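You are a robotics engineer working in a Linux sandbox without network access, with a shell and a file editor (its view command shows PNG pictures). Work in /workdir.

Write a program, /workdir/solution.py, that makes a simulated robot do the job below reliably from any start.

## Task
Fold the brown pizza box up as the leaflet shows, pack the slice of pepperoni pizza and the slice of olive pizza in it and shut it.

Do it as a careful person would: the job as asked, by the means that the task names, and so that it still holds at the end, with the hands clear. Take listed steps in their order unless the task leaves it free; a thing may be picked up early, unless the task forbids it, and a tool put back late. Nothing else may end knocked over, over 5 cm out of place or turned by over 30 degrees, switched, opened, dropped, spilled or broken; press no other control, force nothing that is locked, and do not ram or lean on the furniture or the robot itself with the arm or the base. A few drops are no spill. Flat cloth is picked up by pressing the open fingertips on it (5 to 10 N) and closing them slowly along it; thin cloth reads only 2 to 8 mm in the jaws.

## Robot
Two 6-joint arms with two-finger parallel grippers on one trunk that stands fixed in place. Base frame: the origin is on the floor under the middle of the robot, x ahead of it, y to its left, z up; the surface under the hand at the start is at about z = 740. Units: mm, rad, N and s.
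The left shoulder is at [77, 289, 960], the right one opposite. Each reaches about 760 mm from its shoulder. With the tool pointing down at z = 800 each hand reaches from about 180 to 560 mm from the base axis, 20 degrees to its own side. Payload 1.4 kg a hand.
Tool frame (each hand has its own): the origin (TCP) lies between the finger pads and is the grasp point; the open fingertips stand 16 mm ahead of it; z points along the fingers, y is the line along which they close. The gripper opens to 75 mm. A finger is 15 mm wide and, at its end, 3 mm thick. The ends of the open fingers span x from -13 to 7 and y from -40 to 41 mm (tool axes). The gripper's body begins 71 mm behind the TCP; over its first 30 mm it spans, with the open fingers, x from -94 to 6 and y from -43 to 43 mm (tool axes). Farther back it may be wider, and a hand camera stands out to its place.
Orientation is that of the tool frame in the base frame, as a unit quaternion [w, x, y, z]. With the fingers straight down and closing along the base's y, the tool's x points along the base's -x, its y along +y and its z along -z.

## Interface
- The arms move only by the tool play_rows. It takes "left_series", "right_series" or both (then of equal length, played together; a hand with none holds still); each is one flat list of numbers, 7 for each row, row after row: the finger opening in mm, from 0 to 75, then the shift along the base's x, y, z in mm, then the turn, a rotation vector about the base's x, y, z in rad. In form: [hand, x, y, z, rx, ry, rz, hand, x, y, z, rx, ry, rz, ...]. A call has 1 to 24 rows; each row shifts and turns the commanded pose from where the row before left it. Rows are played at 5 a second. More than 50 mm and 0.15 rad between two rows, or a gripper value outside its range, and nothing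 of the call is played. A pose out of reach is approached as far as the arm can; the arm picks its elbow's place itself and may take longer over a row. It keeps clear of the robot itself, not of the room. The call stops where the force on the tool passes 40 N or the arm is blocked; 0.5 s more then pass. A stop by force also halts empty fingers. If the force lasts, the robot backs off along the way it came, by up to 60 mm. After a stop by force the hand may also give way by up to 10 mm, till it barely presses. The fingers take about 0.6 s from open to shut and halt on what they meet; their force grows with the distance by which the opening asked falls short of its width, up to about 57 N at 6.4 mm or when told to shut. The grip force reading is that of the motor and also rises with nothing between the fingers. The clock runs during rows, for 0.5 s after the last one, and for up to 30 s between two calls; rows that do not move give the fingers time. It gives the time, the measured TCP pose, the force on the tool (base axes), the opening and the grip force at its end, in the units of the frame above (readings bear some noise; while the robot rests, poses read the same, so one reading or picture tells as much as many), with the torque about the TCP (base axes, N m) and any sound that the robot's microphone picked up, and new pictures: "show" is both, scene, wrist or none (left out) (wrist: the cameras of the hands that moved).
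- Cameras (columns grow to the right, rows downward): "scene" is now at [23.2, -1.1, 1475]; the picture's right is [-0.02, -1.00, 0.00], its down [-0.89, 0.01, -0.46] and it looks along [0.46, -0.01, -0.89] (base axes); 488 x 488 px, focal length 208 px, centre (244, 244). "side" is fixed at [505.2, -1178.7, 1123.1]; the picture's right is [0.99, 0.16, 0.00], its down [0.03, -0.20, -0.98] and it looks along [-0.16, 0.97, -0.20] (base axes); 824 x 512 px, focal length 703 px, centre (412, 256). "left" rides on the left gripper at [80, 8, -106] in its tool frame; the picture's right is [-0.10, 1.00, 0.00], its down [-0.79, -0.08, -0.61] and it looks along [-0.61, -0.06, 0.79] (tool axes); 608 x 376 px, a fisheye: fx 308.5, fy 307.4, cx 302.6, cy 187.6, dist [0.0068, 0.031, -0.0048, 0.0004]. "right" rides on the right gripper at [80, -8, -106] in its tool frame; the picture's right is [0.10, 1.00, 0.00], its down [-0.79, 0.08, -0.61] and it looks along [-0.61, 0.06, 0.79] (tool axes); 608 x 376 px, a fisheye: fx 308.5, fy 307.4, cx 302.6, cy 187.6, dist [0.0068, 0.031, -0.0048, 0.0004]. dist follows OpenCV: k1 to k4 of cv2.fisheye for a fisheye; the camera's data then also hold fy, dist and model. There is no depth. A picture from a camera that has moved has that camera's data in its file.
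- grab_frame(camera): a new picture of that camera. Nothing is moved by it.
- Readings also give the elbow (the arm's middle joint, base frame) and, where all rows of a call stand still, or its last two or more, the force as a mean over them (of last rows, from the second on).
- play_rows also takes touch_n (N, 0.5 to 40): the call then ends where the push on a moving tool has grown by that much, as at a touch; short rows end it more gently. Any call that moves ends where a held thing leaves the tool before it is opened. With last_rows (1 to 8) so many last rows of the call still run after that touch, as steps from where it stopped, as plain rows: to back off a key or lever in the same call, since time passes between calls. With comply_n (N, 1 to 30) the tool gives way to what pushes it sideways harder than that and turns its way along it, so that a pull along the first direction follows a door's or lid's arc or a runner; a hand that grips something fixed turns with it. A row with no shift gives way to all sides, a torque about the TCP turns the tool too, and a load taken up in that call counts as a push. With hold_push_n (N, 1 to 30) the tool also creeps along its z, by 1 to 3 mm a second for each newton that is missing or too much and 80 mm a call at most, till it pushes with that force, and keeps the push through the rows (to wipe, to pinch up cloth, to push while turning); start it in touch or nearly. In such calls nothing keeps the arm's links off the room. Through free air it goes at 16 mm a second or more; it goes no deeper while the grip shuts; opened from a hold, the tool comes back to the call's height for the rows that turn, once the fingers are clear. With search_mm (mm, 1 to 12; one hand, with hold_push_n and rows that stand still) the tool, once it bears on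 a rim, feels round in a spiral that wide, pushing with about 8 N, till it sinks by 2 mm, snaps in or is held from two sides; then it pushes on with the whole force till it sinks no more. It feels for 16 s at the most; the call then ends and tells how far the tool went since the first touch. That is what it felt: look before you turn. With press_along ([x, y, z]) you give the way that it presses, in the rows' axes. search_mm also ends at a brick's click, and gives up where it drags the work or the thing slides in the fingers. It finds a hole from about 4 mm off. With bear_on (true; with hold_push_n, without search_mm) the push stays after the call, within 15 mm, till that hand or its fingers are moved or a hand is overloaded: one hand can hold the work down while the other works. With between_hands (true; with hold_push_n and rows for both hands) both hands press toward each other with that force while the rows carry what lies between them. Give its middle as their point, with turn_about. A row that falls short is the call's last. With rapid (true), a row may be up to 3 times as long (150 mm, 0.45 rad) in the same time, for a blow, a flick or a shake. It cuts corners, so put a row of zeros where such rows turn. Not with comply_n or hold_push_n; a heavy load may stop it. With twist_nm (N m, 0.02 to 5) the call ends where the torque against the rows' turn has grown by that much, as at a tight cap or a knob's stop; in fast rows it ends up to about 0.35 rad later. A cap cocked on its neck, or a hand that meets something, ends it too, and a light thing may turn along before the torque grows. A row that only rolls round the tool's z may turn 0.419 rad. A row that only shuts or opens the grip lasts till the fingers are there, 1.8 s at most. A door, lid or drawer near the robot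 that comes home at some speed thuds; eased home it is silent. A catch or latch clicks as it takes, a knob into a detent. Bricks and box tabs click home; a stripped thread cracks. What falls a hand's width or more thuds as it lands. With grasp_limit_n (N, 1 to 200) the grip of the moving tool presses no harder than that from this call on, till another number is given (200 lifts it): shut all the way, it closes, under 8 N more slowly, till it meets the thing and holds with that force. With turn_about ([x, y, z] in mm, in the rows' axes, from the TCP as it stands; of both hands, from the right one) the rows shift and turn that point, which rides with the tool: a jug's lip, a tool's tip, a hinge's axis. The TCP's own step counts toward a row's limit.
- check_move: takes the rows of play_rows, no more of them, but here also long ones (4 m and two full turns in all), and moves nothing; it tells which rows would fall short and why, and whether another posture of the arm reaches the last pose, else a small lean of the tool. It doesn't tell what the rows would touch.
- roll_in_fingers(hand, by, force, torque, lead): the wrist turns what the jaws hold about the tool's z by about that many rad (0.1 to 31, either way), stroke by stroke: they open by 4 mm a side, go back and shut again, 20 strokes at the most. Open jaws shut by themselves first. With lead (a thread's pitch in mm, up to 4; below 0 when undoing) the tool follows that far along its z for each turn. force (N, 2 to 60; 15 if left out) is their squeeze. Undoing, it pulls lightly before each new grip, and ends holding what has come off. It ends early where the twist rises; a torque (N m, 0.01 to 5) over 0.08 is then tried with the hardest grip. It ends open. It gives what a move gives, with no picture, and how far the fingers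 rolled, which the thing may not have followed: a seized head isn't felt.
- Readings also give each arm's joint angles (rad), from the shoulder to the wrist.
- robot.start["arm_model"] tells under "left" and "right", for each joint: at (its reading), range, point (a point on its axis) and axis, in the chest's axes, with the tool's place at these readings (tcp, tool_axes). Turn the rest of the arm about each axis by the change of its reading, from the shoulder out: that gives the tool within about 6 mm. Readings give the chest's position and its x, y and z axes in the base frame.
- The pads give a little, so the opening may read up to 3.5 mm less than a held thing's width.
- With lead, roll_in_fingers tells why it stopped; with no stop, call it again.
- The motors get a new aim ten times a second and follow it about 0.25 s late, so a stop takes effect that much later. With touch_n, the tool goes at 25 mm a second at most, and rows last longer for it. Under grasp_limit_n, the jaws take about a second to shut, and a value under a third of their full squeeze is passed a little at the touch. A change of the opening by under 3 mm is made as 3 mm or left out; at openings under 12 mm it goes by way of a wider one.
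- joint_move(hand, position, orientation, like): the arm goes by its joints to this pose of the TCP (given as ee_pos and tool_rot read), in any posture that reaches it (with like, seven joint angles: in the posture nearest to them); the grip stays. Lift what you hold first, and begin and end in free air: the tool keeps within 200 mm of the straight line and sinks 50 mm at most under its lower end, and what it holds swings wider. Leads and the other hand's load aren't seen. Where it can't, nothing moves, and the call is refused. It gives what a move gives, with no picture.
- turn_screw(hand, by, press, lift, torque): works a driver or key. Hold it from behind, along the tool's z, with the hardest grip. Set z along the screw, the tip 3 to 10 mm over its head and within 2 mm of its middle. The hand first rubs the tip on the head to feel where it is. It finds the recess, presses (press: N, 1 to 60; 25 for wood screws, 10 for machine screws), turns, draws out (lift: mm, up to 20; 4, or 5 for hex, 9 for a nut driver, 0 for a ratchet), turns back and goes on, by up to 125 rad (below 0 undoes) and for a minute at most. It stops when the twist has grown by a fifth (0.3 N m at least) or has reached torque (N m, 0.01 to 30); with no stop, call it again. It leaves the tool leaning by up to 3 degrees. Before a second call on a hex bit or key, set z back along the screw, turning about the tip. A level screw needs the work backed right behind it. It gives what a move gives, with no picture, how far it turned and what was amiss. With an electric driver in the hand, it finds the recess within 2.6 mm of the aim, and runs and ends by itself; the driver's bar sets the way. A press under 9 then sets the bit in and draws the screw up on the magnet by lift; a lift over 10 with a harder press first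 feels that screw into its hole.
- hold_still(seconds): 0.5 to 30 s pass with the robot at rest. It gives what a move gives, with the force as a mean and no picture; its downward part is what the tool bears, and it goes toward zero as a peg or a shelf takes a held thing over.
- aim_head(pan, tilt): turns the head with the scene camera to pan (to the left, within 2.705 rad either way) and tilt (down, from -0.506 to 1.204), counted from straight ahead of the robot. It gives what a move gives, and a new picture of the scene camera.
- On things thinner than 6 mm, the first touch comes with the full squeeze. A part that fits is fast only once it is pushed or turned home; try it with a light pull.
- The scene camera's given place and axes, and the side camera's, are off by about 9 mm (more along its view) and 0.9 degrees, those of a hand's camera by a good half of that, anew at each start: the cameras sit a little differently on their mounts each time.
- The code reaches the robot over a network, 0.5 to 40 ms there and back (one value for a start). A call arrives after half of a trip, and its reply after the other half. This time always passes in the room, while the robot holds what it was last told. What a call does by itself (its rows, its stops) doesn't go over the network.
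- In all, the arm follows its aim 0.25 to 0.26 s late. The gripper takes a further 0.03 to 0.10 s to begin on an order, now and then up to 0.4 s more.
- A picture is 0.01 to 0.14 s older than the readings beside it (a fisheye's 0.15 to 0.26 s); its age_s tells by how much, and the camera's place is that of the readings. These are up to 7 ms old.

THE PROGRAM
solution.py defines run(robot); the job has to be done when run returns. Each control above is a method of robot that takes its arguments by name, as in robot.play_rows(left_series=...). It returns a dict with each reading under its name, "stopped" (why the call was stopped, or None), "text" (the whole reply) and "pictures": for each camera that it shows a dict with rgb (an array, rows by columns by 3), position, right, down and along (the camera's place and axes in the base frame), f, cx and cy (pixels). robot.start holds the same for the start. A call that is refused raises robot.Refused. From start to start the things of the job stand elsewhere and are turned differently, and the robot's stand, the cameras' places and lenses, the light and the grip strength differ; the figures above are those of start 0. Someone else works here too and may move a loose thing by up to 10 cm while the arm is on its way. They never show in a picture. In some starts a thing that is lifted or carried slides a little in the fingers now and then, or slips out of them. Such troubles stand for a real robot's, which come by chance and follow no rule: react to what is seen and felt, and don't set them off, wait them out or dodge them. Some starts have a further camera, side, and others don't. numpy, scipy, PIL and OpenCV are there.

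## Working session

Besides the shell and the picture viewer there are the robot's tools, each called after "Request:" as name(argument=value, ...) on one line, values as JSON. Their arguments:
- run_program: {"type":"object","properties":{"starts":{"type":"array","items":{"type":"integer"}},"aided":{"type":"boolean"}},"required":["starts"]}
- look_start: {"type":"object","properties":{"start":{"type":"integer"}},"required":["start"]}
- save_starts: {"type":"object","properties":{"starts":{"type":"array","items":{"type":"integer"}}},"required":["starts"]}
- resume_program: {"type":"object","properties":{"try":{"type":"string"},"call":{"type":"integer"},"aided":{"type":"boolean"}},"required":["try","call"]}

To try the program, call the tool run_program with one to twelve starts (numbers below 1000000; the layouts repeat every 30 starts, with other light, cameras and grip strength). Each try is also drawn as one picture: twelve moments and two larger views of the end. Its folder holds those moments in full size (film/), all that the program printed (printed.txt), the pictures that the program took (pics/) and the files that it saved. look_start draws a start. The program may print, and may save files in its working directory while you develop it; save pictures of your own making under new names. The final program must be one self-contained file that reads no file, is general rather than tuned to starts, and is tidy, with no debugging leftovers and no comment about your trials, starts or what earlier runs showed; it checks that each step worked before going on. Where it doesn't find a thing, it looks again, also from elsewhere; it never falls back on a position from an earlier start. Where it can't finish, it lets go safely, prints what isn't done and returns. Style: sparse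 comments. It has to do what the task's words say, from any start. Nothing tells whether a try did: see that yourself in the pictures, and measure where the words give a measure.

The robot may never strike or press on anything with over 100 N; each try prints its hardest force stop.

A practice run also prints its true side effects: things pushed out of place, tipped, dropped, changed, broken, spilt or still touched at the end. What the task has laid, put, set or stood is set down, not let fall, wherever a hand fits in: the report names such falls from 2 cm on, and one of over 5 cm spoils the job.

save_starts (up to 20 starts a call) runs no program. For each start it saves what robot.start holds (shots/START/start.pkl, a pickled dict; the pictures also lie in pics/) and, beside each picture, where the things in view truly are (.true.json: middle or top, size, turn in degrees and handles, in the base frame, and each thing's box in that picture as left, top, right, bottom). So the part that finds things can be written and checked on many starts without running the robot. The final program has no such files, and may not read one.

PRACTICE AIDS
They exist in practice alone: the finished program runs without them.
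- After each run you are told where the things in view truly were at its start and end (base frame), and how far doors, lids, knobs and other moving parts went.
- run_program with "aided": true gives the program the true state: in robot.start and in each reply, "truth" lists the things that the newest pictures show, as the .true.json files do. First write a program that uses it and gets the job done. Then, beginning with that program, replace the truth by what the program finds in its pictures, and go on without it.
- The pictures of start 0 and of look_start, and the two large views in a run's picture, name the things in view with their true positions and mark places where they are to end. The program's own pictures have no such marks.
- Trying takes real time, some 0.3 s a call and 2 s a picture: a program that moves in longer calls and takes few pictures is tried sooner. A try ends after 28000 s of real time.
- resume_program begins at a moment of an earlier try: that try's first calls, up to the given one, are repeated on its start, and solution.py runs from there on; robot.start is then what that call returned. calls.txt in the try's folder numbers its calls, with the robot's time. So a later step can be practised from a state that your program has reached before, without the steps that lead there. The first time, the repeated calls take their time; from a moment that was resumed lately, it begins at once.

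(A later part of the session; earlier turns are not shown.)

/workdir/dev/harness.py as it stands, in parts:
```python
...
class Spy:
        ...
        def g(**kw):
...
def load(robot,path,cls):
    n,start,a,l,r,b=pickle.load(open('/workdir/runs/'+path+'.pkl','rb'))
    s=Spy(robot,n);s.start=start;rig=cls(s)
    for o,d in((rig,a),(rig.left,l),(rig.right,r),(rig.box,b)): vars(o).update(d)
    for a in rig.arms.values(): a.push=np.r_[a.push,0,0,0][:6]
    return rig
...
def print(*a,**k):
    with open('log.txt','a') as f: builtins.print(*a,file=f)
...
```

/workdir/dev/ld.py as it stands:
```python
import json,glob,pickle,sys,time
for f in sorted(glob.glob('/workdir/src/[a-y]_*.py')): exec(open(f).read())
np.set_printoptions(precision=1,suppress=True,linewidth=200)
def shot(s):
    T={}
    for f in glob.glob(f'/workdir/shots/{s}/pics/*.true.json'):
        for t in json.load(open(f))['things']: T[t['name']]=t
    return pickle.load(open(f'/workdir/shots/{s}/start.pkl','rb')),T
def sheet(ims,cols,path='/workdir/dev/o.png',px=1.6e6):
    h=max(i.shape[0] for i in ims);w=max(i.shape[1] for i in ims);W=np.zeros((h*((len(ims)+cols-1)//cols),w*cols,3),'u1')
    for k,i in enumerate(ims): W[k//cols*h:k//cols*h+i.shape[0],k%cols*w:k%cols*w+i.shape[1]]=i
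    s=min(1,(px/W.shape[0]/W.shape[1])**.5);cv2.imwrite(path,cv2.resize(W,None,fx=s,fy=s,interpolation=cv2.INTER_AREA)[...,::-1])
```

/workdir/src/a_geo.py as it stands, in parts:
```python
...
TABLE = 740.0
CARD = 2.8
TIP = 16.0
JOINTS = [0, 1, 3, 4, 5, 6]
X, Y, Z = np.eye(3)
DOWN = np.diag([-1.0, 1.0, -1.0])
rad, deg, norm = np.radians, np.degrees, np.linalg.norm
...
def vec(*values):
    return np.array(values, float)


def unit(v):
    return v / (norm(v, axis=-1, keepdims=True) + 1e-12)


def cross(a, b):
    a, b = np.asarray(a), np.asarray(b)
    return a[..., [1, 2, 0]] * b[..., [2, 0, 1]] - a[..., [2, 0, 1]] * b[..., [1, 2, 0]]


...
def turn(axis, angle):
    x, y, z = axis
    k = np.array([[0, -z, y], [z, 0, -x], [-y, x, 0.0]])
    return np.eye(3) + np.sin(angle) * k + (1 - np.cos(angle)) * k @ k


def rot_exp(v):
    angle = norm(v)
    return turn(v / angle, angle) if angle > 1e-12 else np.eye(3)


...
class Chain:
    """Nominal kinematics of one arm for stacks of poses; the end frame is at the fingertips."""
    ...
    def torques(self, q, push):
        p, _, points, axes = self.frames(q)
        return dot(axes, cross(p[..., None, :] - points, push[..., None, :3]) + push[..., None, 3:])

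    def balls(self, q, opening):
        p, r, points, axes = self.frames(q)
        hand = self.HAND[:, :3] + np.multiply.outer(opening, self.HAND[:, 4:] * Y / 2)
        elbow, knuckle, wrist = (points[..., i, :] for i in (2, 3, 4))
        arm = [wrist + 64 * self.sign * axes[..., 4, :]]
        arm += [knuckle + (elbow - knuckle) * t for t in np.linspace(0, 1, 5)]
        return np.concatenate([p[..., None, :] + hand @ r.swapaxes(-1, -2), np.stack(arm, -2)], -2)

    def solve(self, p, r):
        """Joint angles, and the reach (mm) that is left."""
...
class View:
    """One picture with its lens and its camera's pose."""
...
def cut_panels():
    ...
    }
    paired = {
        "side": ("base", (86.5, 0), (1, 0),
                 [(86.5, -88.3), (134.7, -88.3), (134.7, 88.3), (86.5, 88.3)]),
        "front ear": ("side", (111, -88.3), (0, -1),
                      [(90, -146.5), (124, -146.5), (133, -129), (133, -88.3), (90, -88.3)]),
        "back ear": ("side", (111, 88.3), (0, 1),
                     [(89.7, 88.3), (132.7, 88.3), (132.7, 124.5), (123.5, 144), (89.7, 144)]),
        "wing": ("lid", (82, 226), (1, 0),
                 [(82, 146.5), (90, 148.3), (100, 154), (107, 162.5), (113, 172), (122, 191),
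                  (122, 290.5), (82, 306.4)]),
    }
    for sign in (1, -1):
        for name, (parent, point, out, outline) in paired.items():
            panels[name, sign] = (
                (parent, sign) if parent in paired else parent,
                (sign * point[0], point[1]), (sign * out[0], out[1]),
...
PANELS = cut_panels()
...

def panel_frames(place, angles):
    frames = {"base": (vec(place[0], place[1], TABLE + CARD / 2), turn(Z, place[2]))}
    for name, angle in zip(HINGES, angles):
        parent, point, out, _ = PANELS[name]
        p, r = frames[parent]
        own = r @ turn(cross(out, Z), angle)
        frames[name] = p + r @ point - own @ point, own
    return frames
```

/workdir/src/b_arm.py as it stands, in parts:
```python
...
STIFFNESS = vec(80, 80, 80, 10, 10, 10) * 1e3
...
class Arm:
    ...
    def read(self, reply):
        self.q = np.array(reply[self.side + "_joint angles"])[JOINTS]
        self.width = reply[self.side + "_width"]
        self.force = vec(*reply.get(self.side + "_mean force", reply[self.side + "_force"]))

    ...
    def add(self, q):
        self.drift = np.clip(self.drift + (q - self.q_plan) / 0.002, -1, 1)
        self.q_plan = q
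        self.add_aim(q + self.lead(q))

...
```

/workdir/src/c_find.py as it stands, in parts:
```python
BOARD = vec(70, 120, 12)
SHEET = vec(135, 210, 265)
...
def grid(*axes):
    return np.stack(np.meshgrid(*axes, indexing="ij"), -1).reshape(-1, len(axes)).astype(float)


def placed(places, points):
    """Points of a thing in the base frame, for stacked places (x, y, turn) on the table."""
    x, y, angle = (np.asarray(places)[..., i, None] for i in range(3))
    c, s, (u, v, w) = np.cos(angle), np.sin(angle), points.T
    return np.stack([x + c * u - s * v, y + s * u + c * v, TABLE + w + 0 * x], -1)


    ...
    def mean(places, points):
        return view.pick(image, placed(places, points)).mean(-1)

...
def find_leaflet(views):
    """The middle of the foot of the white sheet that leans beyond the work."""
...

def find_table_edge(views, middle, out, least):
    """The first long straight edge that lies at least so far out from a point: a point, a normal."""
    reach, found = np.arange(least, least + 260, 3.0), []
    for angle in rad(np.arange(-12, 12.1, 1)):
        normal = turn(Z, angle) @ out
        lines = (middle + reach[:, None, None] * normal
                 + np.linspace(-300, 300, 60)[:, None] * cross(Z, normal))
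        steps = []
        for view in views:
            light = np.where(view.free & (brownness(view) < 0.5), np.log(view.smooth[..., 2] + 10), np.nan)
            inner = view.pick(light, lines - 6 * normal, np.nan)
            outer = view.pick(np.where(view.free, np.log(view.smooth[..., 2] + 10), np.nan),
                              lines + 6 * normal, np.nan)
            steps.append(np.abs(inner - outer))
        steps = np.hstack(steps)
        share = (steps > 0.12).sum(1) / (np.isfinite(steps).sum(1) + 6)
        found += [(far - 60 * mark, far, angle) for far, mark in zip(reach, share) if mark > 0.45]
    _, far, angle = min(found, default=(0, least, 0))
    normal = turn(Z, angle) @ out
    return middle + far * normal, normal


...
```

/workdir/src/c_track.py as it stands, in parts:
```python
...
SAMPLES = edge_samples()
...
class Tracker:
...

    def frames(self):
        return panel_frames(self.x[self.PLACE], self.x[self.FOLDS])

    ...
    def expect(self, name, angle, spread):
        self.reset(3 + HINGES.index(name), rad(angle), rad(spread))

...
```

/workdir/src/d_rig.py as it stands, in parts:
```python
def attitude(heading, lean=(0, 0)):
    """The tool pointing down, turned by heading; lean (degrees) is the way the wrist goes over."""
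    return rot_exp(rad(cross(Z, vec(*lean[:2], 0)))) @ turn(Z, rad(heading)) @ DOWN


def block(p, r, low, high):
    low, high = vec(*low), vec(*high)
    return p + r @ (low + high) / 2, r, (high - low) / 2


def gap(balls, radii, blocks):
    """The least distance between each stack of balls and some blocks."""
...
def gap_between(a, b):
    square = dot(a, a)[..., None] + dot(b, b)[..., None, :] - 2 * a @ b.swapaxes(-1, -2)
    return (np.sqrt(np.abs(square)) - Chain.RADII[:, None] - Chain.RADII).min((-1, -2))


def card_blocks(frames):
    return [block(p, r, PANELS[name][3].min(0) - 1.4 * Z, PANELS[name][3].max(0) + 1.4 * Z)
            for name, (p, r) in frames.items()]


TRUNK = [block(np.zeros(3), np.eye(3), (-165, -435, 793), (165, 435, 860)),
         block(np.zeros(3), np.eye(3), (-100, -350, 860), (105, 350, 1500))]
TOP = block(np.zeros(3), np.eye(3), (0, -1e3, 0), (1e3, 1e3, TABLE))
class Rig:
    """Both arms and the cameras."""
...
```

```bash
cd /workdir
python3 - <<'E'
p='/workdir/src/d_rig.py';s=open(p).read()
s=s.replace('''def attitude(heading, lean=(0, 0)):
    """The tool pointing down, turned by heading; lean (degrees) is the way the wrist goes over."""
    return rot_exp(rad(cross(Z, vec(*lean[:2], 0)))) @ turn(Z, rad(heading)) @ DOWN
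''','''def attitude(heading, lean=(0, 0), pitch=0):
    """The tool pointing down; the wrist goes over by lean, and back from its heading by pitch."""
    over = rot_exp(rad(vec(-lean[1], lean[0], 0)))
    return over @ turn(Z, rad(heading)) @ DOWN @ turn(Y, -rad(pitch))
''')
open(p,'w').write(s)
E
cat > src/e_moves.py <<'E'
class Pose:
    """Fingertips, tool axes and opening in some frame, and the force and torque to press with."""

    def __init__(self, p, r, opening=0.0, force=(0, 0, 0), torque=(0, 0, 0)):
        self.p, self.r, self.opening, self.push = p, r, opening, vec(*force, *torque)

    def off(self, shift, opening=None):
        return Pose(self.p + shift, self.r, self.opening if opening is None else opening)

    def at(self, place):
        r = turn(Z, place[2])
        return Pose(vec(*place[:2], TABLE + CARD / 2) + r @ self.p, r @ self.r, self.opening,
                    r @ self.push[:3], r @ self.push[3:])


def upward(angle, sign=1):
    return vec(0, sign * np.cos(rad(angle)), np.sin(rad(angle)))


def along_folds(sign, lengths, angles):
    """A point on the outer face of the front (-1) or back (1) row of panels, and the way it folds."""
    sums = np.cumsum(angles)
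    normal = upward(sums[-1] + 90, sign)
    point = sum(length * upward(angle, sign) for length, angle in zip(lengths, sums))
    return sign * 91.5 * Y + point - normal * CARD / 2, normal


def on_inner(front, top, inner, reach):
    return along_folds(-1, (48.2, 6.8, reach), (front, top, inner))


def on_lid(back, lid, reach):
    return along_folds(1, (48.2, reach), (back, lid))


def on_flap(lid, flap, reach):
    return along_folds(1, (48.2, 173.1, reach), (90, lid, flap))


class Creaser:
    """One finger pins the card beside a crease while the other raises the panel beyond it."""

    def __init__(self, hinge, along, flip, pitch):
        _, point, self.out, _ = PANELS[hinge]
        self.axis, self.pitch = cross(self.out, Z), pitch
        self.point = point + along * self.axis + (6 * abs(np.sin(rad(pitch))) - CARD / 2) * Z
        self.heading = deg(np.arctan2(self.axis[1], self.axis[0])) + flip
        self.cost = abs(pitch) + abs(along) / 20

    @classmethod
    def ways(cls, hinge):
        return [cls(hinge, *way) for way in grid((-30, 0, 30), (0, 180), (-10, 0, 10, 20))]

    def pose(self, lean, width, back, height=CARD, opening=None, press=0, roll=0, pull=0, share=1):
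        r = attitude(self.heading, self.out * lean, self.pitch)
        half = r[:, 1] * np.sign(r[:, 1] @ self.out) * (width / 2 + 1.25)
        return Pose(self.point - back * self.out + height * Z + half, r,
                    width if opening is None else opening, -press * Z - pull * self.out,
                    cross(half * share, press * Z) + roll * self.axis)

    def keys(self):
        return [self.pose(5.5, 75, 22, 75), self.pose(5.5, 75, 22, press=18, share=0),
                self.pose(-33, 62, 20, press=23, roll=270, pull=3),
                self.pose(-33, 50, 46, press=23, roll=250, pull=3),
                self.pose(-25, 28, 46, press=23, roll=-60, pull=3)]


class Sweeper:
    """The shut fingertips swing an ear in; only their very end touches it, low down."""

    EDGES = unit(grid((0, -0.88), (-0.25, 0.25), [-1]))

    def __init__(self, hinge, side_frame, heading, twist, lean):
        self.hinge, self.frame = hinge, side_frame
        self.heading, self.twist, self.lean = heading, twist, lean
        self.path = [self.pose(angle) for angle in np.linspace(-12, EAR_FOLD, 5)]
        self.cost = np.mean([deg(np.arccos(-pose.r[2, 2])) for pose in self.path]) / 3 + abs(twist) / 60

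    @classmethod
    def ways(cls, hinge, folds):
        frame = panel_frames(np.zeros(3), folds)[PANELS[hinge][0]]
        return [cls(hinge, frame, *way, lean) for way in grid(range(0, 360, 30), range(-90, 91, 45))
                for lean in ((0, 0), (0, 16), (0, -16), (0, -32), (-18, 0))]

    def pose(self, angle, force=1.4):
        _, point, out, _ = PANELS[self.hinge]
        (p, r), axis = self.frame, cross(out, Z)
        ear = r @ turn(axis, rad(angle))
        tool = attitude(self.heading + self.twist * angle / EAR_FOLD, self.lean)
        ahead = unit(r @ turn(axis, rad(max(angle, 15)))[:, 2] * vec(1, 1, 0))
        for _ in range(2):
            edge = max(self.EDGES @ tool.T, key=ahead.dot)
            over = np.arcsin(edge @ ahead) + rad(np.interp(angle, [45, 120], [3, -8]))
            tool = turn(unit(cross(ahead, edge)), max(0, over)) @ tool
        behind = CARD / 2 + np.abs(ear[:, 2] @ tool) @ vec(6, 2.5, 0)
        tip = p + r @ vec(99.5 * self.hinge[1], point[1], 0) + 46 * ear @ out - behind * ear[:, 2]
        return Pose(tip, tool, force=force * ear[:, 2])

    def hover(self, angle):
        return self.pose(angle).off(vec(16 * self.hinge[1], 0, 70))

    def keys(self):
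        return [self.hover(-12), *self.path]


class Presser:
    """The shut fingertips press on one spot."""

    LEANS = [(0, 0)] + [size * turn(Z, rad(angle))[:2, 0] for size in (18, 36)
                        for angle in range(0, 360, 45)]

    def __init__(self, spot, heading, lean, cost):
        self.pose, self.cost = Pose(spot, attitude(heading, lean), force=-20 * Z), cost + norm(lean) / 12

    @classmethod
    def ways(cls, hinge):
        spots = [(0, -40), (0, 40), *grid((-60, 0, 60), (-175, 170, 240))]
        return [cls(vec(*spot, 2), heading, lean, norm(spot - PANELS[hinge][1][:2]) / 60)
                for spot in spots for heading in range(0, 360, 60) for lean in cls.LEANS]

    def keys(self):
        return [self.pose]


class Pincher:
    """Grips a side wall, or the doubled front wall, from above."""

    def __init__(self, wall, along, flip, lean):
        self.wall, self.along, self.flip, self.lean = wall, along, flip, lean
        self.cost = abs(lean) / 10

    @classmethod
    def ways(cls, walls):
        return [cls(wall, *way) for wall in walls
                for way in grid((-35, 0, 35), (0, 180), (-30, -15, 0, 15, 30))]

    def pose(self, height, opening=0.0, force=(0, 0, 0), wall=None, aside=0):
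        wall = wall or self.wall
        _, point, out, _ = PANELS[wall]
        axis = np.abs(cross(out, Z))
        p = point + axis * self.along + out * (aside - 3.4 * (wall == "front")) + height * Z
        return Pose(p, attitude(90 * axis[1] + self.flip, axis * self.lean), opening, force)

    def keys(self):
        return [self.pose(72, 45), self.pose(14)]


class SideHolder(Pincher):
    """Holds first one side wall, then the other, upright while the front wall is rolled."""

    @classmethod
    def ways(cls):
        ways = [cls(("side", -1), *way) for way in grid((30, 45, 55), (0, 180), (5, 15, 25, 35))]
        for way in ways:
            way.cost = abs(way.lean - 15) / 10 + abs(way.along - 45) / 20
        return [way for way in ways if way.flip or way.along + way.lean < 40]

    def keys(self):
        press, far = (0, -3, -20), ("side", 1)
        return [self.pose(28), *[self.pose(4, 0, press)] * 3, self.pose(72, 45),
                self.pose(72, 45, wall=far), *[self.pose(4, 0, press, far)] * 3]


class Crosswise:
    """A hand whose jaws open along the box, so that its pads lie along the cross creases."""

    OFFSETS, PITCHES, USUAL = (-40, -20, 0, 20), (0, 10, 20, 30), (0, 0)

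    def __init__(self, offset, flip, pitch):
        self.offset, self.flip, self.pitch = offset, flip, -pitch if flip else pitch
        self.cost = abs(offset - self.USUAL[0]) / 15 + abs(pitch - self.USUAL[1]) / 5 + flip / 60

    @classmethod
    def ways(cls):
        return [cls(*way) for way in grid(cls.OFFSETS, (0, 180), cls.PITCHES)]

    def pose(self, point, lean, width=0.0, finger=0, force=(0, 0, 0), squeeze=0):
        """The front (-1) or the back (1) fingertip at a point."""
        half = finger * width / 2 * upward(-lean)
        p = point + self.offset * X - half + 6 * abs(np.sin(rad(self.pitch))) * upward(90 - lean)
        return Pose(p, attitude(self.flip, (0, lean), self.pitch), width - squeeze, force,
                    cross(half, Z * force[2]))


class Roller(Crosswise):
    """Raises the front wall and rolls the inner wall over the ears."""

    OFFSETS, PITCHES, USUAL = (-22, 0, 20), (5, 15, 22, 29, 36), (-22, 15)

    def under(self, y, z, force=(0, 0, 0)):
        return self.pose(vec(0, y + 1, z - 1.2), -36, force=force)

    def raising(self, angle):
        edge, normal = on_inner(angle, 8, 7, 44.5)
        return self.pose(edge - 12.5 * upward(max(angle + 15, 63), -1) - 2.5 * Y,
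                         np.interp(angle, [10, 60], [-36, -30]),
                         force=2.3 * normal + np.interp(angle, [10, 50], [2, 0]) * Y)

    def rolling(self, top, inner, reach, lean, force, width=None, squeeze=0):
        point, normal = on_inner(90.5, top, inner, reach)
        jaws = upward(-lean)
        point = point - 2.5 * jaws * (normal @ jaws > 0) - 1.5 * upward(90 - lean)
        width = width or max((point[1] + 92.9) / jaws[1], 8.4)
        return self.pose(point, lean, width, 1, normal * force if np.isscalar(force) else force, squeeze)

    def rolled(self, angle):
        top = min(angle - 13, 97)
        return self.rolling(top, angle - top, np.interp(angle, [60, 100], [32, 39]),
                            np.interp(angle, [60, 100, 160], [-38, -30, 5]),
                            (0, np.interp(angle, [100, 160], [6, 3]), -4))

    def keys(self):
        bent = self.rolling(46, 16, 32, -38, (0, 0, -7))
        return [self.under(-208, 6), self.raising(50), self.raising(90), bent, bent, bent,
                self.rolled(110), self.rolled(160), self.rolled(160).off(60 * Z, 35)]


class Latcher(Crosswise):
    """Presses on the ridge of the front wall."""

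    OFFSETS, USUAL = (-30, -15, 0, 15), (-15, 0)

    def ridge(self, height, force=0):
        return self.pose(vec(0, -86, 51.5 + height), 0, force=-force * Z)

    def keys(self):
        return [self.ridge(30), self.ridge(0, 22)]


class Tilter(Crosswise):
    """Grips the front wall, tips the lid off the table, and holds the box down."""

    USUAL = -20, 10

    def grip(self, tilt=0, force=0):
        point = turn(X, rad(tilt)) @ vec(0, 3.5, 24) - 91.5 * Y
        return self.pose(point, -tilt, force=-force * Z)

    def keys(self):
        return [self.grip().off(50 * Z, 45), self.grip(9, 5), *[self.grip(0, 15)] * 3]


class Lifter(Crosswise):
    """The shut fingers lift the end of the lid, which raises the back wall."""

    OFFSETS, PITCHES = (-40, -20, 0, 20, 40), (-15, 0, 10, 20, 30)

    def under(self, y, z):
        return self.pose(vec(0, y, z), 35)

    def raising(self, back, lid=6):
        edge, normal = on_lid(back, lid, 173)
        return self.pose(edge - 14 * upward(max(back + lid, 62)) + 2.5 * Y,
                         np.interp(back, [30, 90], [35, 24]), force=1.2 * normal)

    def keys(self):
        return [self.under(365, 50), self.under(335, 8), *map(self.raising, (30, 60, 90))]


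class Lowerer(Lifter):
    """Brings the lid over, and then backs the box up."""

    def lowering(self, lid):
        point, normal = on_lid(90, lid, np.interp(lid, [6, 40], [159, 105]))
        return self.pose(point + 2.5 * Y, np.interp(lid, [6, 40], [24, 35]), force=2 * normal)

    def backing(self, force=0):
        return self.pose(vec(0, 95.5, 41), 35, force=-force * Y)

    def keys(self):
        return [self.raising(30), self.raising(90), self.lowering(30), *[self.lowering(60)] * 2,
                *[self.backing(4)] * 3]


class Tucker(Crosswise):
    """Holds the front wall's ridge, tucks the flap in behind it and presses the lid down."""

    USUAL = 0, 5

    def holding(self):
        return self.pose(vec(0, -88, 49.6), -50, 9, 1, (0, 3.5, -18))

    def tucking(self, lid, flap, force):
        point, normal = on_flap(lid, flap, 24)
        pose = self.pose(point, -30, 34, -1)
        return Pose(pose.p, pose.r, 34, force * normal)

    def pressing(self, height, force=0):
        return self.pose(vec(0, -65, 49.6 + height), -15, force=-force * Z)

    def keys(self):
        return [*[self.holding()] * 4, self.tucking(57, 55, 0).off(vec(0, 0, 30)),
                self.tucking(64, 80, 2.5), self.tucking(79, 101, 4), self.pressing(0, 6)]
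E
cat > src/f_plan.py <<'E'
def worth(margin):
    """How good it is to have so many millimetres to spare."""
    return np.where(margin > -5, -np.maximum(20 - margin, 0) ** 2 / 16, -np.inf)


def stacked(ways):
    """The key poses of several ways as arrays: ways by keys."""
    keys = [way.keys() for way in ways]
    return [np.array([[getattr(pose, name) for pose in row] for row in keys], float)
            for name in ("p", "r", "opening", "push")]


def spun(places):
    return Rotation.from_rotvec(places[:, 2:] * Z).as_matrix()


class Planner:
    """Chooses which hand does what, in which way, and where the box has to lie for it."""

    def __init__(self, rig):
        self.rig = rig

    def margins(self, arm, keys, places, cards=()):
        """The room that each way leaves at each place, and its planned and told joint angles."""
        p, r, opening, push = keys
        spin = spun(places)[:, None, None]
        origin = np.c_[places[:, :2], np.full(len(places), TABLE + CARD / 2)][:, None, None]
        p = origin + (spin @ p[..., None])[..., 0]
        q, room = arm.solve(p, spin @ r)
        edge, outward = self.rig.edge
        on_table = np.where(push[..., 2] < -3, (edge - p) @ outward - opening / 2, 1e3)
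        margin, told = np.minimum(room * 150, on_table).min(-1), q.copy()
        at, way = np.nonzero(margin > -5)
        if len(at):
            chain, radii, spin = arm.chain, Chain.RADII, spin[at, 0]
            push = (push[way].reshape(len(at), -1, 2, 3) @ spin.swapaxes(-1, -2)).reshape(len(at), -1, 6)
            aims = told[at, way] = q[at, way] + chain.torques(q[at, way], push) / STIFFNESS
            true = arm.balls(q[at, way], opening[way])
            margin[at, way] = np.minimum(margin[at, way], np.min([
                (np.minimum(aims - chain.low, chain.high - aims).min(-1) - 0.04) * 150,
                gap(chain.balls(aims, opening[way])[..., :-3, :], radii[:-3], TRUNK) - 10,
                (gap(true, radii, self.rig.things.values()) - 3) * 1.5,
                gap(true[..., 4:, :], radii[4:], [TOP]) * 3,
                gap((true[..., 4:, :] - origin[at]) @ spin, radii[4:], cards) * 3], (0, 2)))
        return margin, q, told

    def footing(self, places):
        """How far the box keeps from other things and from the table's edge at each place."""
        frames = list(panel_frames(np.zeros(3), self.rig.box.folds).values())
        points = np.array([frames[i][0] + frames[i][1] @ spot - TABLE * Z
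                           for i, spot in zip(SAMPLES[0][::3], SAMPLES[1][::3])])
        edge, outward = self.rig.edge
        room = [gap(placed(places, points), 0, self.rig.things.values()) - 14,
                (edge - placed(places, np.zeros((1, 3)))[..., 0, :]) @ outward - 90]
        if (points[:, 2] > 20).any():
            room.append(placed(places, points[points[:, 2] > 20])[..., 0].min(-1) - 180)
        return np.min(room, 0)

    def pair(self, arms, keys, costs, found):
        """The best two ways that keep clear of each other: their worth and numbers."""
        picks, true, told = [], [], []
        for arm, key, cost, (margin, q, aims) in zip(arms, keys, costs, found):
            order = np.argsort(cost - worth(margin))[:(margin > -5).sum()]
            pick = np.r_[order[:12], order[12::len(order) // 24 + 1]]
            picks.append(pick)
            true.append(arm.balls(q[pick], key[2][pick]))
            told.append(arm.chain.balls(aims[pick], key[2][pick]))
        apart = np.minimum(gap_between(told[0][:, None], told[1]) - 12,
                           gap_between(true[0][:, None], true[1]) - 4).min(-1)
        margin = np.minimum(apart, np.minimum.outer(found[0][0][picks[0]], found[1][0][picks[1]]))
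        value = worth(margin) - np.add.outer(costs[0][picks[0]], costs[1][picks[1]])
        i, j = np.unravel_index(value.argmax(), value.shape)
        return value[i, j], (picks[0][i], picks[1][j])

    def choose(self, roles, walls=(), teams=None):
        """The worth, arms and ways of a step, and the carry (or None) that has to come first."""
        rig, here = self.rig, self.rig.box.place
        teams = teams or [(rig.left, rig.right)[:len(roles)], (rig.right, rig.left)[:len(roles)]]
        keys = [stacked(ways) for ways in roles]
        costs = [np.array([way.cost for way in ways]) for ways in roles]
        costs = [cost - cost.min() for cost in costs]
        cards = [(centre - (TABLE + CARD / 2) * Z, r, half)
                 for centre, r, half in card_blocks(panel_frames(np.zeros(3), rig.box.folds))]
        best = -np.inf, None, None, None

        def consider(places, tolls):
            nonlocal best
            for arms in teams:
                found, bound = [], -tolls
                for arm, key, cost in zip(arms, keys, costs):
                    if bound.max() > best[0]:
                        found.append(self.margins(arm, key, places, cards))
                        bound = np.minimum(bound, (worth(found[-1][0]) - cost).max(1) - tolls)
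                for i in np.argsort(-bound)[:10]:
                    if bound[i] <= best[0]:
                        break
                    if len(roles) == 1:
                        value, picks = bound[i], [(worth(found[0][0][i]) - costs[0]).argmax()]
                    else:
                        value, picks = self.pair(arms, keys, costs, [[v[i] for v in f] for f in found])
                        value -= tolls[i]
                    if value > best[0]:
                        carry = self.carry(places[i], walls) if tolls[i] else None
                        if carry or not tolls[i]:
                            best = value, arms, [ways[k] for ways, k in zip(roles, picks)], carry

        consider(here[None], np.zeros(1))
        if best[0] < -7 and walls:
            places = grid(np.arange(280, 560, 20), np.arange(-200, 420, 25),
                          rad(np.arange(-70, 71, 10)) + here[2] * (abs(here[2]) > 1))
            places += rig.random.uniform(-1, 1, places.shape) * vec(10, 12, 0.09)
            places = places[self.footing(places) > 0]
            tolls = 5 + norm((places - here) * vec(1, 1, 150), axis=1) / 40
            for part in np.array_split(np.argsort(tolls), len(places) // 100 + 1):
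                if len(part) and -tolls[part[0]] > best[0] + 1:
                    consider(places[part], tolls[part])
        return best

    def carry(self, goal, walls):
        """An arm, a grip on a wall and a row of places that slide the box to a goal."""
        here, share = self.rig.box.place, np.linspace(0, 1, 9)[:, None]
        bows = np.r_[np.zeros((1, 3)), self.rig.random.normal(0, 1, (30, 3)) * vec(40, 40, 0.15)]
        bows = bows[np.argsort(norm(bows * vec(1, 1, 150), axis=1))]
        paths = here + (goal - here) * share + bows[:, None] * np.sin(np.pi * share)
        room = self.footing(paths)
        ways = Pincher.ways(walls)
        keys, cost = stacked(ways), np.array([way.cost for way in ways])
        for path in paths[(room >= min(room[0, 0], 0) - 2).all(1)][:2]:
            marks = np.array([worth(self.margins(arm, keys, path[::2])[0].min(0)) - cost
                              for arm in self.rig.arms.values()])
            side, way = np.unravel_index(marks.argmax(), marks.shape)
            if marks.max() > -25:
                return list(self.rig.arms.values())[side], ways[way], path
        return None
E
python3 - <<'E'
p='/workdir/src/c_track.py';s=open(p).read()
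s=s.replace('''    def frames(self):
''','''    @property
    def place(self):
        return self.x[self.PLACE].copy()

    @property
    def folds(self):
        return self.x[self.FOLDS].copy()

    def frames(self):
''')
open(p,'w').write(s)
p='/workdir/src/a_geo.py';s=open(p).read()
s=s.replace('TIP = 16.0\n','TIP = 16.0\nEAR_FOLD = 168\n').replace('"wing": ("lid", (82, 226)','"wing": ("lid", (82, 238)')
open(p,'w').write(s)
p='/workdir/src/c_find.py';s=open(p).read()
s=s.replace('''def find_table_edge(''','''def board_block(place):
    return block(vec(*place[:2], TABLE), turn(Z, place[2]), -BOARD, BOARD)


def slice_block(place, floor):
    return block(vec(*place[:2], TABLE + floor), turn(Z, place[2]), (-32, -50, 0), (32, 50, 18))


def leaflet_block(place):
    r = turn(Z, place[2]) @ turn(Y, np.arctan2(SHEET[0], SHEET[2]))
    return block(vec(*place[:2], TABLE), r, (-6, -SHEET[1] - 15, 0), (150, SHEET[1] + 15, 305))


def find_table_edge(''')
open(p,'w').write(s)
E
cat > dev/t6.py <<'E'
exec(open('/workdir/dev/ld.py').read())
W=pickle.load(open('/workdir/dev/worlds.pkl','rb'))
for s in(0,3,9,12,17):
    d,T=shot(s);le,m=find_leaflet([View(d['pictures'][n],n) for n in('side','left')]);print(s,le[:2],deg(le[2]),m);W[s]['leaflet']=le
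W[23]['leaflet']=vec(611,343,rad(-13));W[2]['edges'][0]=vec(290,200,740),-X
pickle.dump(W,open('/workdir/dev/worlds2.pkl','wb'))
E
python3 dev/t6.py
cat > dev/t7.py <<'E'
exec(open('/workdir/dev/ld.py').read())
W=pickle.load(open('/workdir/dev/worlds2.pkl','rb'))
class Ro: pass
for s in map(int,sys.argv[1:]):
    ro=Ro();ro.start=shot(s)[0];rig=Rig(ro);w=W[s];rig.box.x[:3]=w['box'];rig.edge=w['edges'][0];t0=time.time()
    rig.things=dict(b=board_block(w['board']),l=leaflet_block(w['leaflet']),p=slice_block(w['slices'][0],12),o=slice_block(w['slices'][1],12))
    P=Planner(rig);walls=[];o=f'{s} {w["box"][:2].astype(int)}{deg(w["box"][2]):.0f}:'
    def step(n,roles):
        global o
        v,arms,ways,c=P.choose(roles,walls)
        if c: rig.box.x[:3]=g=c[2][-1];o+=f' >{g[0]:.0f},{g[1]:.0f},{deg(g[2]):.0f}';v=P.choose(roles)[0]
        o+=f' {n}'+('!!' if not arms else f"{'' if arms[0].side=='left' else 'r'}{v:.0f}"+''.join(f'p{x.pitch:.0f}' for x in ways if abs(getattr(x,'pitch',0))>(15 if isinstance(x,Crosswise) else 0)))
    for k in sorted((1,-1),key=lambda k:-P.choose([Creaser.ways(('side',k))])[0]):
        step('S',[Creaser.ways(('side',k))]);rig.box.expect(('side',k),80,1);walls.append(('side',k))
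    for n in('front ear','back ear'):
        for k in(1,-1): step('e',[Sweeper.ways((n,k),rig.box.folds),Presser.ways((n,k))]);rig.box.expect((n,k),85,1)
    step('F',[Roller.ways(),SideHolder.ways()]);walls.append('front')
    for n in('front','top','inner'): rig.box.expect(n,90,1)
    step('L',[Latcher.ways()])
    for h in(('wing',1),('wing',-1),'flap'): step('W',[Creaser.ways(h)]);rig.box.expect(h,57 if h=='flap' else 92,1)
    step('B',[Lifter.ways(),Tilter.ways()]);step('T',[Lowerer.ways(),Tucker.ways()])
    print(o,f'[{time.time()-t0:.0f}s]',flush=True)
E
export OMP_NUM_THREADS=1 OPENBLAS_NUM_THREADS=1; timeout 500 python3 dev/t7.py 22 0 3 & timeout 500 python3 dev/t7.py 15 19 8; wait
```

```text
0 [826.6 590.2] -6.515050182223529 0.6973887
3 [572.3 214.5] -1.7453254167678183 0.45498025
9 [549.7 218.7] -5.445977217847153 0.78198713
12 [654.6 279.3] -6.2508630473004265 0.48926753
17 [552.3 274.9] 6.058630264278316 0.86707723
15 [370 255]7: S-0 >393,261,4 S-0 e!! e!! e!! e!! >362,292,20 Fr-29p36 L-0 W-2 >392,280,7 W-0 W-2 >384,165,16 B-0 T-1 [10s]
22 [331 124]3: S-0 >388,119,6 S-0 e!! e!! e!! e!! Fr-13p36 L-0 W-0 >397,90,-1 W-0 W-2 B-2 T-0 [20s]
19 [492 319]-15: S-29p-10 >432,307,-11 S-0 e!! e!! e!! e!! >412,265,41 Fr-23p36 L-0 >441,286,31 W-0 >529,183,26 W-2 W-2 >393,148,17 B-0 T-0 [13s]
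8 [273 264]13: S-12p-10 >366,267,25 S-0 e!! e!! e!! e!! >372,269,10 Fr-19p36 L-0 W-0 W-2 >388,262,4 W-2 >372,179,13 B-0 T-0 [11s]
0 [296 130]28: S-0 >365,135,37 S-0 e!! e!! e!! e!! >432,195,17 Fr-10p36 L-0 W-0 >447,189,13 W-0 W-2 B-5p20 T-3p20 [37s]
3 [422 230]-5: S-0 >397,229,-5 S-0 e!! e!! e!! e!! >409,236,19 Fr-13p36 L-0 W-0 >397,259,7 W-0 W-2 >343,204,16 B-0 T-0 [12s]
```

```bash
cd /workdir && cat > /tmp/a.py <<'E'
exec(open('/workdir/dev/ld.py').read())
W=pickle.load(open('/workdir/dev/worlds2.pkl','rb'))
class Ro: pass
s=22
ro=Ro();ro.start=shot(s)[0];rig=Rig(ro);w=W[s];rig.box.x[:3]=375,130,0;rig.edge=w['edges'][0]
rig.things=dict(b=board_block(w['board']),l=leaflet_block(w['leaflet']))
P=Planner(rig)
for k in(1,-1): rig.box.expect(('side',k),80,1)
cards = [(centre - (TABLE + CARD / 2) * Z, r, half) for centre, r, half in card_blocks(panel_frames(np.zeros(3), rig.box.folds))]
H=('front ear',1);here=rig.box.place[None]
for ways in(Sweeper.ways(H,rig.box.folds),Presser.ways(H)):
    k=stacked(ways);print(k[0][0])
    for a in rig.arms.values(): print([(P.margins(a,k,here,c)[0]>0).sum() for c in((),cards)])
r=stacked([Roller(-20,0,15)]);h=stacked([SideHolder(('side',-1),45,180,15)])
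A=P.margins(rig.right,r,here,cards);B=P.margins(rig.left,h,here,cards);print(A[0],B[0])
print(gap_between(rig.right.balls(A[1][0,0],r[2][0]),rig.left.balls(B[1][0,0],h[2][0])),gap_between(rig.right.balls(A[2][0,0],r[2][0]),rig.left.balls(B[2][0,0],h[2][0])))
a,b=rig.right.balls(A[1][0,0],r[2][0]),rig.left.balls(B[1][0,0],h[2][0])
for k in range(9): D=norm(a[k][:,None]-b[k],axis=2)-Chain.RADII[:,None]-Chain.RADII;print(np.unravel_index(D.argmin(),D.shape))
print(Chain.HAND.shape)
E
python3 /tmp/a.py
```

```text
[[ 121.6 -131.7  821.2]
 [ 105.6 -131.7  751.2]
 [  70.5 -131.1  757.4]
 [  46.  -105.4  761.7]
 [  47.1  -68.9  761.5]
 [  74.5  -44.3  756.7]]
[np.int64(0), np.int64(0)]
[np.int64(0), np.int64(0)]
[[  0. -40.   2.]]
[np.int64(495), np.int64(419)]
[np.int64(171), np.int64(149)]
[[25.6]] [[29.4]]
[165.  107.2  50.1  30.3  38.9  49.7  29.1 -10.8   4.6] [165.  101.   44.5  56.2  74.8  76.3  10.   -4.5  -4.3]
(np.int64(4), np.int64(6))
(np.int64(4), np.int64(6))
(np.int64(0), np.int64(6))
(np.int64(0), np.int64(6))
(np.int64(4), np.int64(6))
(np.int64(6), np.int64(7))
(np.int64(8), np.int64(7))
(np.int64(6), np.int64(7))
(np.int64(16), np.int64(17))
(16, 5)
```

```bash
cd /workdir && python3 - <<'E'
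def sub(p,*prs):
    s=open(p).read()
    for a,b in zip(prs[::2],prs[1::2]):
        assert a in s,a
        s=s.replace(a,b)
    open(p,'w').write(s)
open('/workdir/dev/sub.py','w').write('''def sub(p,*prs):
    p=p if '/' in p else __import__('glob').glob('/workdir/src/*'+p+'.py')[0]
    s=open(p).read()
    for a,b in zip(prs[::2],prs[1::2]):
        assert a in s,a
        s=s.replace(a,b)
    open(p,'w').write(s)
''')
sub('src/a_geo.py','''def panel_frames(place, angles):
    frames = {"base": (vec(place[0], place[1], TABLE + CARD / 2), turn(Z, place[2]))}''','''def panel_frames(place, angles):
    """Each panel's frame; with no place, in the box's own frame."""
    frames = {"base": (np.zeros(3), np.eye(3)) if place is None else
              (vec(place[0], place[1], TABLE + CARD / 2), turn(Z, place[2]))}''')
sub('src/e_moves.py','panel_frames(np.zeros(3), folds)','panel_frames(None, folds)','(5, 15, 25, 35)','(5, 15, 25, 33, 40)','(-22, 0, 20), (5, 15, 22, 29, 36)','(-42, -22, 0, 20), (5, 15, 22, 29, 36)')
sub('src/f_plan.py','panel_frames(np.zeros(3), self.rig.box.folds)','panel_frames(None, self.rig.box.folds)',' @ spot - TABLE * Z',' @ spot','''[(centre - (TABLE + CARD / 2) * Z, r, half)
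                 for centre, r, half in card_blocks(panel_frames(np.zeros(3), rig.box.folds))]''','card_blocks(panel_frames(None, rig.box.folds))')
sub('dev/t7.py','else 0)))',"else 0)))\n        if n=='F' and arms: o+=f'x{ways[0].offset:.0f}h{ways[1].flip:.0f},{ways[1].lean:.0f}'")
E
export OMP_NUM_THREADS=1 OPENBLAS_NUM_THREADS=1; timeout 560 python3 dev/t7.py $(seq 0 14) > /tmp/1.txt & timeout 560 python3 dev/t7.py $(seq 15 29) > /tmp/2.txt; wait; cat /tmp/1.txt /tmp/2.txt | sed 's/-0 / /g'
```

```text
0 [296 130]28: S >365,135,37 S >347,107,75 e-3 er-5 >346,156,22 e-3 >402,157,-7 e-3 >427,223,34 Fr-6p36x-42h180,15 L >427,230,25 W >454,225,16 W W-2 B-7p30 T-6p30 [108s]
1 [390 182]36: S S >361,173,75 e-3 >369,172,41 er-4 e-5 >431,211,5 e-3 Fr-7p36x-42h180,25 L W W W-2 >395,168,13 B T [71s]
2 [449 195]1: S-8 >435,201,8 S >427,67,-25 er-4 >430,52,3 er-3 >406,69,11 e-3 >424,71,-8 e-3 Fr-10p36x0h0,5 L >409,61,-1 W >381,92,-16 W W-2 B-5p20 T-4 [91s]
3 [422 230]-5: S >397,229,-5 S >352,218,-12 er-7 >404,183,15 er-3 e-4 >438,196,6 e-3 >370,302,28 Fr-9p36x-42h180,5 L W-4 >410,311,15 W-1 W-2 >369,169,16 B T [56s]
4 [374  93]-25: S S-2 er-7 >410,93,11 er-4 e-5 >416,93,-5 e-3 >432,91,15 Fr-7p29x-42h180,25 L-1 W W-2 W-2 B T [88s]
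5 [442  63]-17: Sr-22p20 >377,85,-12 S er-6 >375,108,15 er-3 e-3 >425,122,2 e-3 Fr-7p29x-42h180,25 L W W W-2 B-2 T-1 [86s]
6 [370 222]8: S >390,234,16 S >337,230,24 e-6 er-6 e-3 >392,234,-2 e-3 >398,294,44 Fr-11p36x-42h180,15 L >424,300,26 W >401,318,18 W W-2 >359,191,15 B T [50s]
15 [370 255]7: S >393,261,4 S >322,345,14 e-4 >354,266,27 er-13 e-4 >429,325,14 e-5 >373,295,46 Fr-31p36x-42h180,15 L >372,314,23 W >382,283,6 W W-2 >357,174,15 B T [32s]
16 [448 253]43: S S-2 >361,173,75 e-3 >382,152,50 er-4 e-5 >447,178,9 e-3 Fr-6p36x-42h180,15 L W W W-2 B-5p20 T-4p20 [94s]
17 [309 186]-5: S-2 >372,200,19 S-1 >302,184,-6 er-6 >381,176,25 er-4 e-3 >414,271,8 e-3 >401,275,22 Fr-6p36x-42h180,15 L W >383,301,8 W W-2 >348,202,15 B T [40s]
18 [485 266]3: S!! >437,260,27 S >380,231,61 e-6 >413,161,28 er-3 e-3 >448,177,10 e-3 Fr-6p36x-42h180,15 L W >383,90,-14 W-1 W-2 B-4p20 T-2 [47s]
19 [492 319]-15: S-29p-10 >432,307,-11 S >426,376,-21 e-6 >441,323,-11 e-8 >384,233,12 e-3 >398,260,1 e-3 >386,253,6 Fr-16p36x-22h180,40 L W >526,190,28 W-2 W-2 >413,134,20 B T-2 [55s]
20 [428 278]24: S S-2 >361,173,75 e-3 >355,201,35 er-4 e-4 >405,232,-3 e-3 >398,199,15 Fr-6p36x-42h180,15 L W >416,211,6 W W-2 >378,158,11 B T [75s]
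21 [496 246]-15: S!! S!! >418,205,-20 er-7 >369,204,35 er-5 e-4 >386,223,-4 e-3 >391,298,29 Fr-12p36x-42h180,15 L >406,297,24 W >448,245,13 W W-2 >410,150,13 B T-1 [111s]
```

```bash
cd /workdir && cat > /tmp/a.py <<'E'
exec(open('/workdir/dev/ld.py').read())
W=pickle.load(open('/workdir/dev/worlds2.pkl','rb'))
class Ro: pass
s=22
ro=Ro();ro.start=shot(s)[0];rig=Rig(ro);w=W[s];rig.edge=w['edges'][0]
P=Planner(rig)
for k in(1,-1):
    for n in('side','back ear','front ear'): rig.box.expect((n,k),80,1)
cards = card_blocks(panel_frames(None, rig.box.folds))
for here in(vec(375,130,0),vec(390,250,.3)):
  here=here[None]
  for x,p in((-22,15),(-42,22),(-42,36)):
    for l in(15,25,33):
        r=stacked([Roller(x,0,p)]);h=stacked([SideHolder(('side',-1),55,180,l)])
        A=P.margins(rig.right,r,here,cards);B=P.margins(rig.left,h,here,cards)
        print(x,p,l,A[0],B[0],P.margins(rig.left,h,here)[0],np.minimum(gap_between(rig.right.balls(A[1][0,0],r[2][0]),rig.left.balls(B[1][0,0],h[2][0]))-4,gap_between(rig.right.balls(A[2][0,0],r[2][0]),rig.left.balls(B[2][0,0],h[2][0]))-12).round())
  print(rig.right.solve(*[np.array(v) for v in zip(*[(k.at(here[0]).p,k.at(here[0]).r) for k in Roller(-42,0,22).keys()])])[1]*150)
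E
python3 /tmp/a.py
```

```text
-22 15 15 [[23.6]] [[29.2]] [[29.2]] [163.  97.  44.  34.  45.  55.   5. -14.  -8.]
-22 15 25 [[23.6]] [[23.6]] [[23.6]] [182. 120.  68.  54.  64.  74.  19.  -7.  20.]
-22 15 33 [[23.6]] [[5.7]] [[21.8]] [198. 137.  84.  70.  81.  90.  34.   6.  36.]
-42 22 15 [[-11.8]] [[29.2]] [[29.2]] [165.  93.  42.  35.  51.  62.  25.  -3.  10.]
-42 22 25 [[-11.8]] [[23.6]] [[23.6]] [184. 116.  63.  54.  70.  80.  35.   6.  33.]
-42 22 33 [[-11.8]] [[5.7]] [[21.8]] [200. 133.  80.  70.  85.  95.  47.  15.  44.]
-42 36 15 [[-35.4]] [[29.2]] [[29.2]] [165.  92.  41.  35.  48.  78.  35.  24.  30.]
-42 36 25 [[-35.4]] [[23.6]] [[23.6]] [184. 115.  62.  55.  67.  94.  45.  20.  49.]
-42 36 33 [[-35.4]] [[5.7]] [[21.8]] [200. 131.  79.  71.  82. 108.  56.  26.  63.]
[ 58.6  91.7 122.  104.7 104.7 104.7 134.9 122.4  95.2]
-22 15 15 [[-73.7]] [[29.3]] [[29.3]] [163. 107.  52.  27.  37.  47.  11.  10.  35.]
-22 15 25 [[-73.7]] [[19.5]] [[19.5]] [182. 125.  74.  49.  56.  66.  29.  23.  47.]
-22 15 33 [[-73.7]] [[5.7]] [[15.6]] [198. 137.  89.  64.  73.  82.  45.  37.  56.]
-42 22 15 [[-15.6]] [[29.3]] [[29.3]] [165. 105.  48.  21.  43.  54.  26.  -3.  20.]
-42 22 25 [[-15.6]] [[19.5]] [[19.5]] [184. 127.  70.  44.  62.  72.  41.   6.  44.]
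-42 22 33 [[-15.6]] [[5.7]] [[15.6]] [200. 140.  86.  60.  77.  87.  55.  19.  48.]
-42 36 15 [[19.2]] [[29.3]] [[29.3]] [165.  91.  37.  35.  48.  78.  43.  16.  31.]
-42 36 25 [[19.2]] [[19.5]] [[19.5]] [184. 113.  59.  55.  67.  94.  51.  12.  52.]
-42 36 33 [[19.2]] [[5.7]] [[15.6]] [200. 129.  75.  71.  82. 108.  62.  18.  63.]
[149.  172.7 127.4 155.1 155.1 155.1 107.3  -1.5 -15.6]
```

```bash
cd /workdir && cat >> src/e_moves.py <<'E'


class Server:
    """Takes a slice by its cut sides, next to its centre of weight, and lays it in the box."""

    def __init__(self, flip, pitch, lean, berth=None):
        self.grip, self.berth = (flip, pitch, lean), berth
        self.r = attitude(flip - 90, (lean, 0), pitch)
        low = 3 + 4 * abs(np.sin(rad(pitch))) + 14 * abs(np.sin(rad(lean)))
        self.p = vec(0, 5 + pitch / 6 if flip else 11 - pitch / 6, low - CARD / 2)
        self.cost = abs(pitch) / 8 + lean ** 2 / 16 + flip / 120

    @classmethod
    def ways(cls):
        return [cls(*way) for way in grid((0, 180), range(-20, 51, 10), range(-16, 17, 4))]

    def pose(self, place, floor, opening):
        """In the frame in which the slice has that place."""
        spin = turn(Z, place[2])
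        return Pose(vec(*place[:2], floor) + spin @ self.p, spin @ self.r, opening)

    def keys(self):
        if self.berth is None:
            return [self.pose(np.zeros(3), floor, 70) for floor in (BOARD[2], 85)]
        return [self.pose(self.berth, floor, 56) for floor in (CARD, 85)]
E
cat > /tmp/a.py <<'E'
exec(open('/workdir/dev/ld.py').read())
W=pickle.load(open('/workdir/dev/worlds2.pkl','rb'))
class Ro: pass
for s in range(30):
    ro=Ro();ro.start=shot(s)[0];rig=Rig(ro);w=W[s];rig.edge=w['edges'][0];P=Planner(rig);ways=Server.ways();k=stacked(ways);c=np.array([x.cost for x in ways]);o=''
    for pl in w['slices']:
        m=P.margins(rig.right,k,pl[None])[0][0];v=worth(m)-c;i=v.argmax();o+=f' {v[i]:.0f} m{m[i]:.0f} {np.int32(ways[i].grip)}'
    print(s,o,end=' |' if s%2==0 else '\n')
E
python3 /tmp/a.py
```

```text
0  -2 m91 [180   0   0] -0 m84 [0 0 0] |1  -2 m23 [ 0 10 -4] -2 m27 [180   0   0]
2  -4 m15 [  0 -20   0] -15 m20 [  0  50 -12] |3  -2 m65 [180   0   0] -0 m77 [0 0 0]
4  -2 m46 [180   0   0] -0 m42 [0 0 0] |5  -2 m88 [180   0   0] -0 m91 [0 0 0]
6  -2 m53 [180   0   0] -0 m45 [0 0 0] |7  -0 m74 [0 0 0] -2 m81 [180   0   0]
8  -2 m73 [180   0   0] -0 m49 [0 0 0] |9  -0 m86 [0 0 0] -2 m23 [180   0   0]
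10  -4 m63 [180  20   0] -1 m52 [ 0 10  0] |11  -0 m73 [0 0 0] -2 m41 [180   0   0]
12  -0 m50 [0 0 0] -0 m25 [0 0 0] |13  -2 m86 [180   0   0] -0 m57 [0 0 0]
14  -0 m65 [0 0 0] -2 m78 [180   0   0] |15  -0 m78 [0 0 0] -1 m23 [  0 -10   0]
16  -inf m-111 [  0 -20 -16] -1 m20 [0 0 4] |17  -0 m74 [0 0 0] -2 m88 [180   0   0]
18  -2 m39 [ 0 10  4] -18 m15 [180  50 -12] |19  -4 m61 [180  20   0] -1 m57 [ 0 10  0]
20  -3 m22 [180  10   0] -2 m43 [ 0 20  0] |21  -0 m58 [0 0 0] -4 m19 [180  10  -4]
22  -2 m28 [180   0   0] -0 m34 [0 0 0] |23  -0 m41 [0 0 0] -0 m56 [0 0 0]
24  -3 m52 [180  10   0] -1 m58 [ 0 10  0] |25  -0 m58 [0 0 0] -2 m84 [180   0   0]
26  -2 m25 [180   0   0] -0 m74 [0 0 0] |27  -51 m-2 [180  30 -16] -0 m27 [0 0 0]
28  -0 m76 [0 0 0] -1 m41 [ 0  0 -4] |29  -0 m90 [0 0 0] -2 m55 [180   0   0]
```

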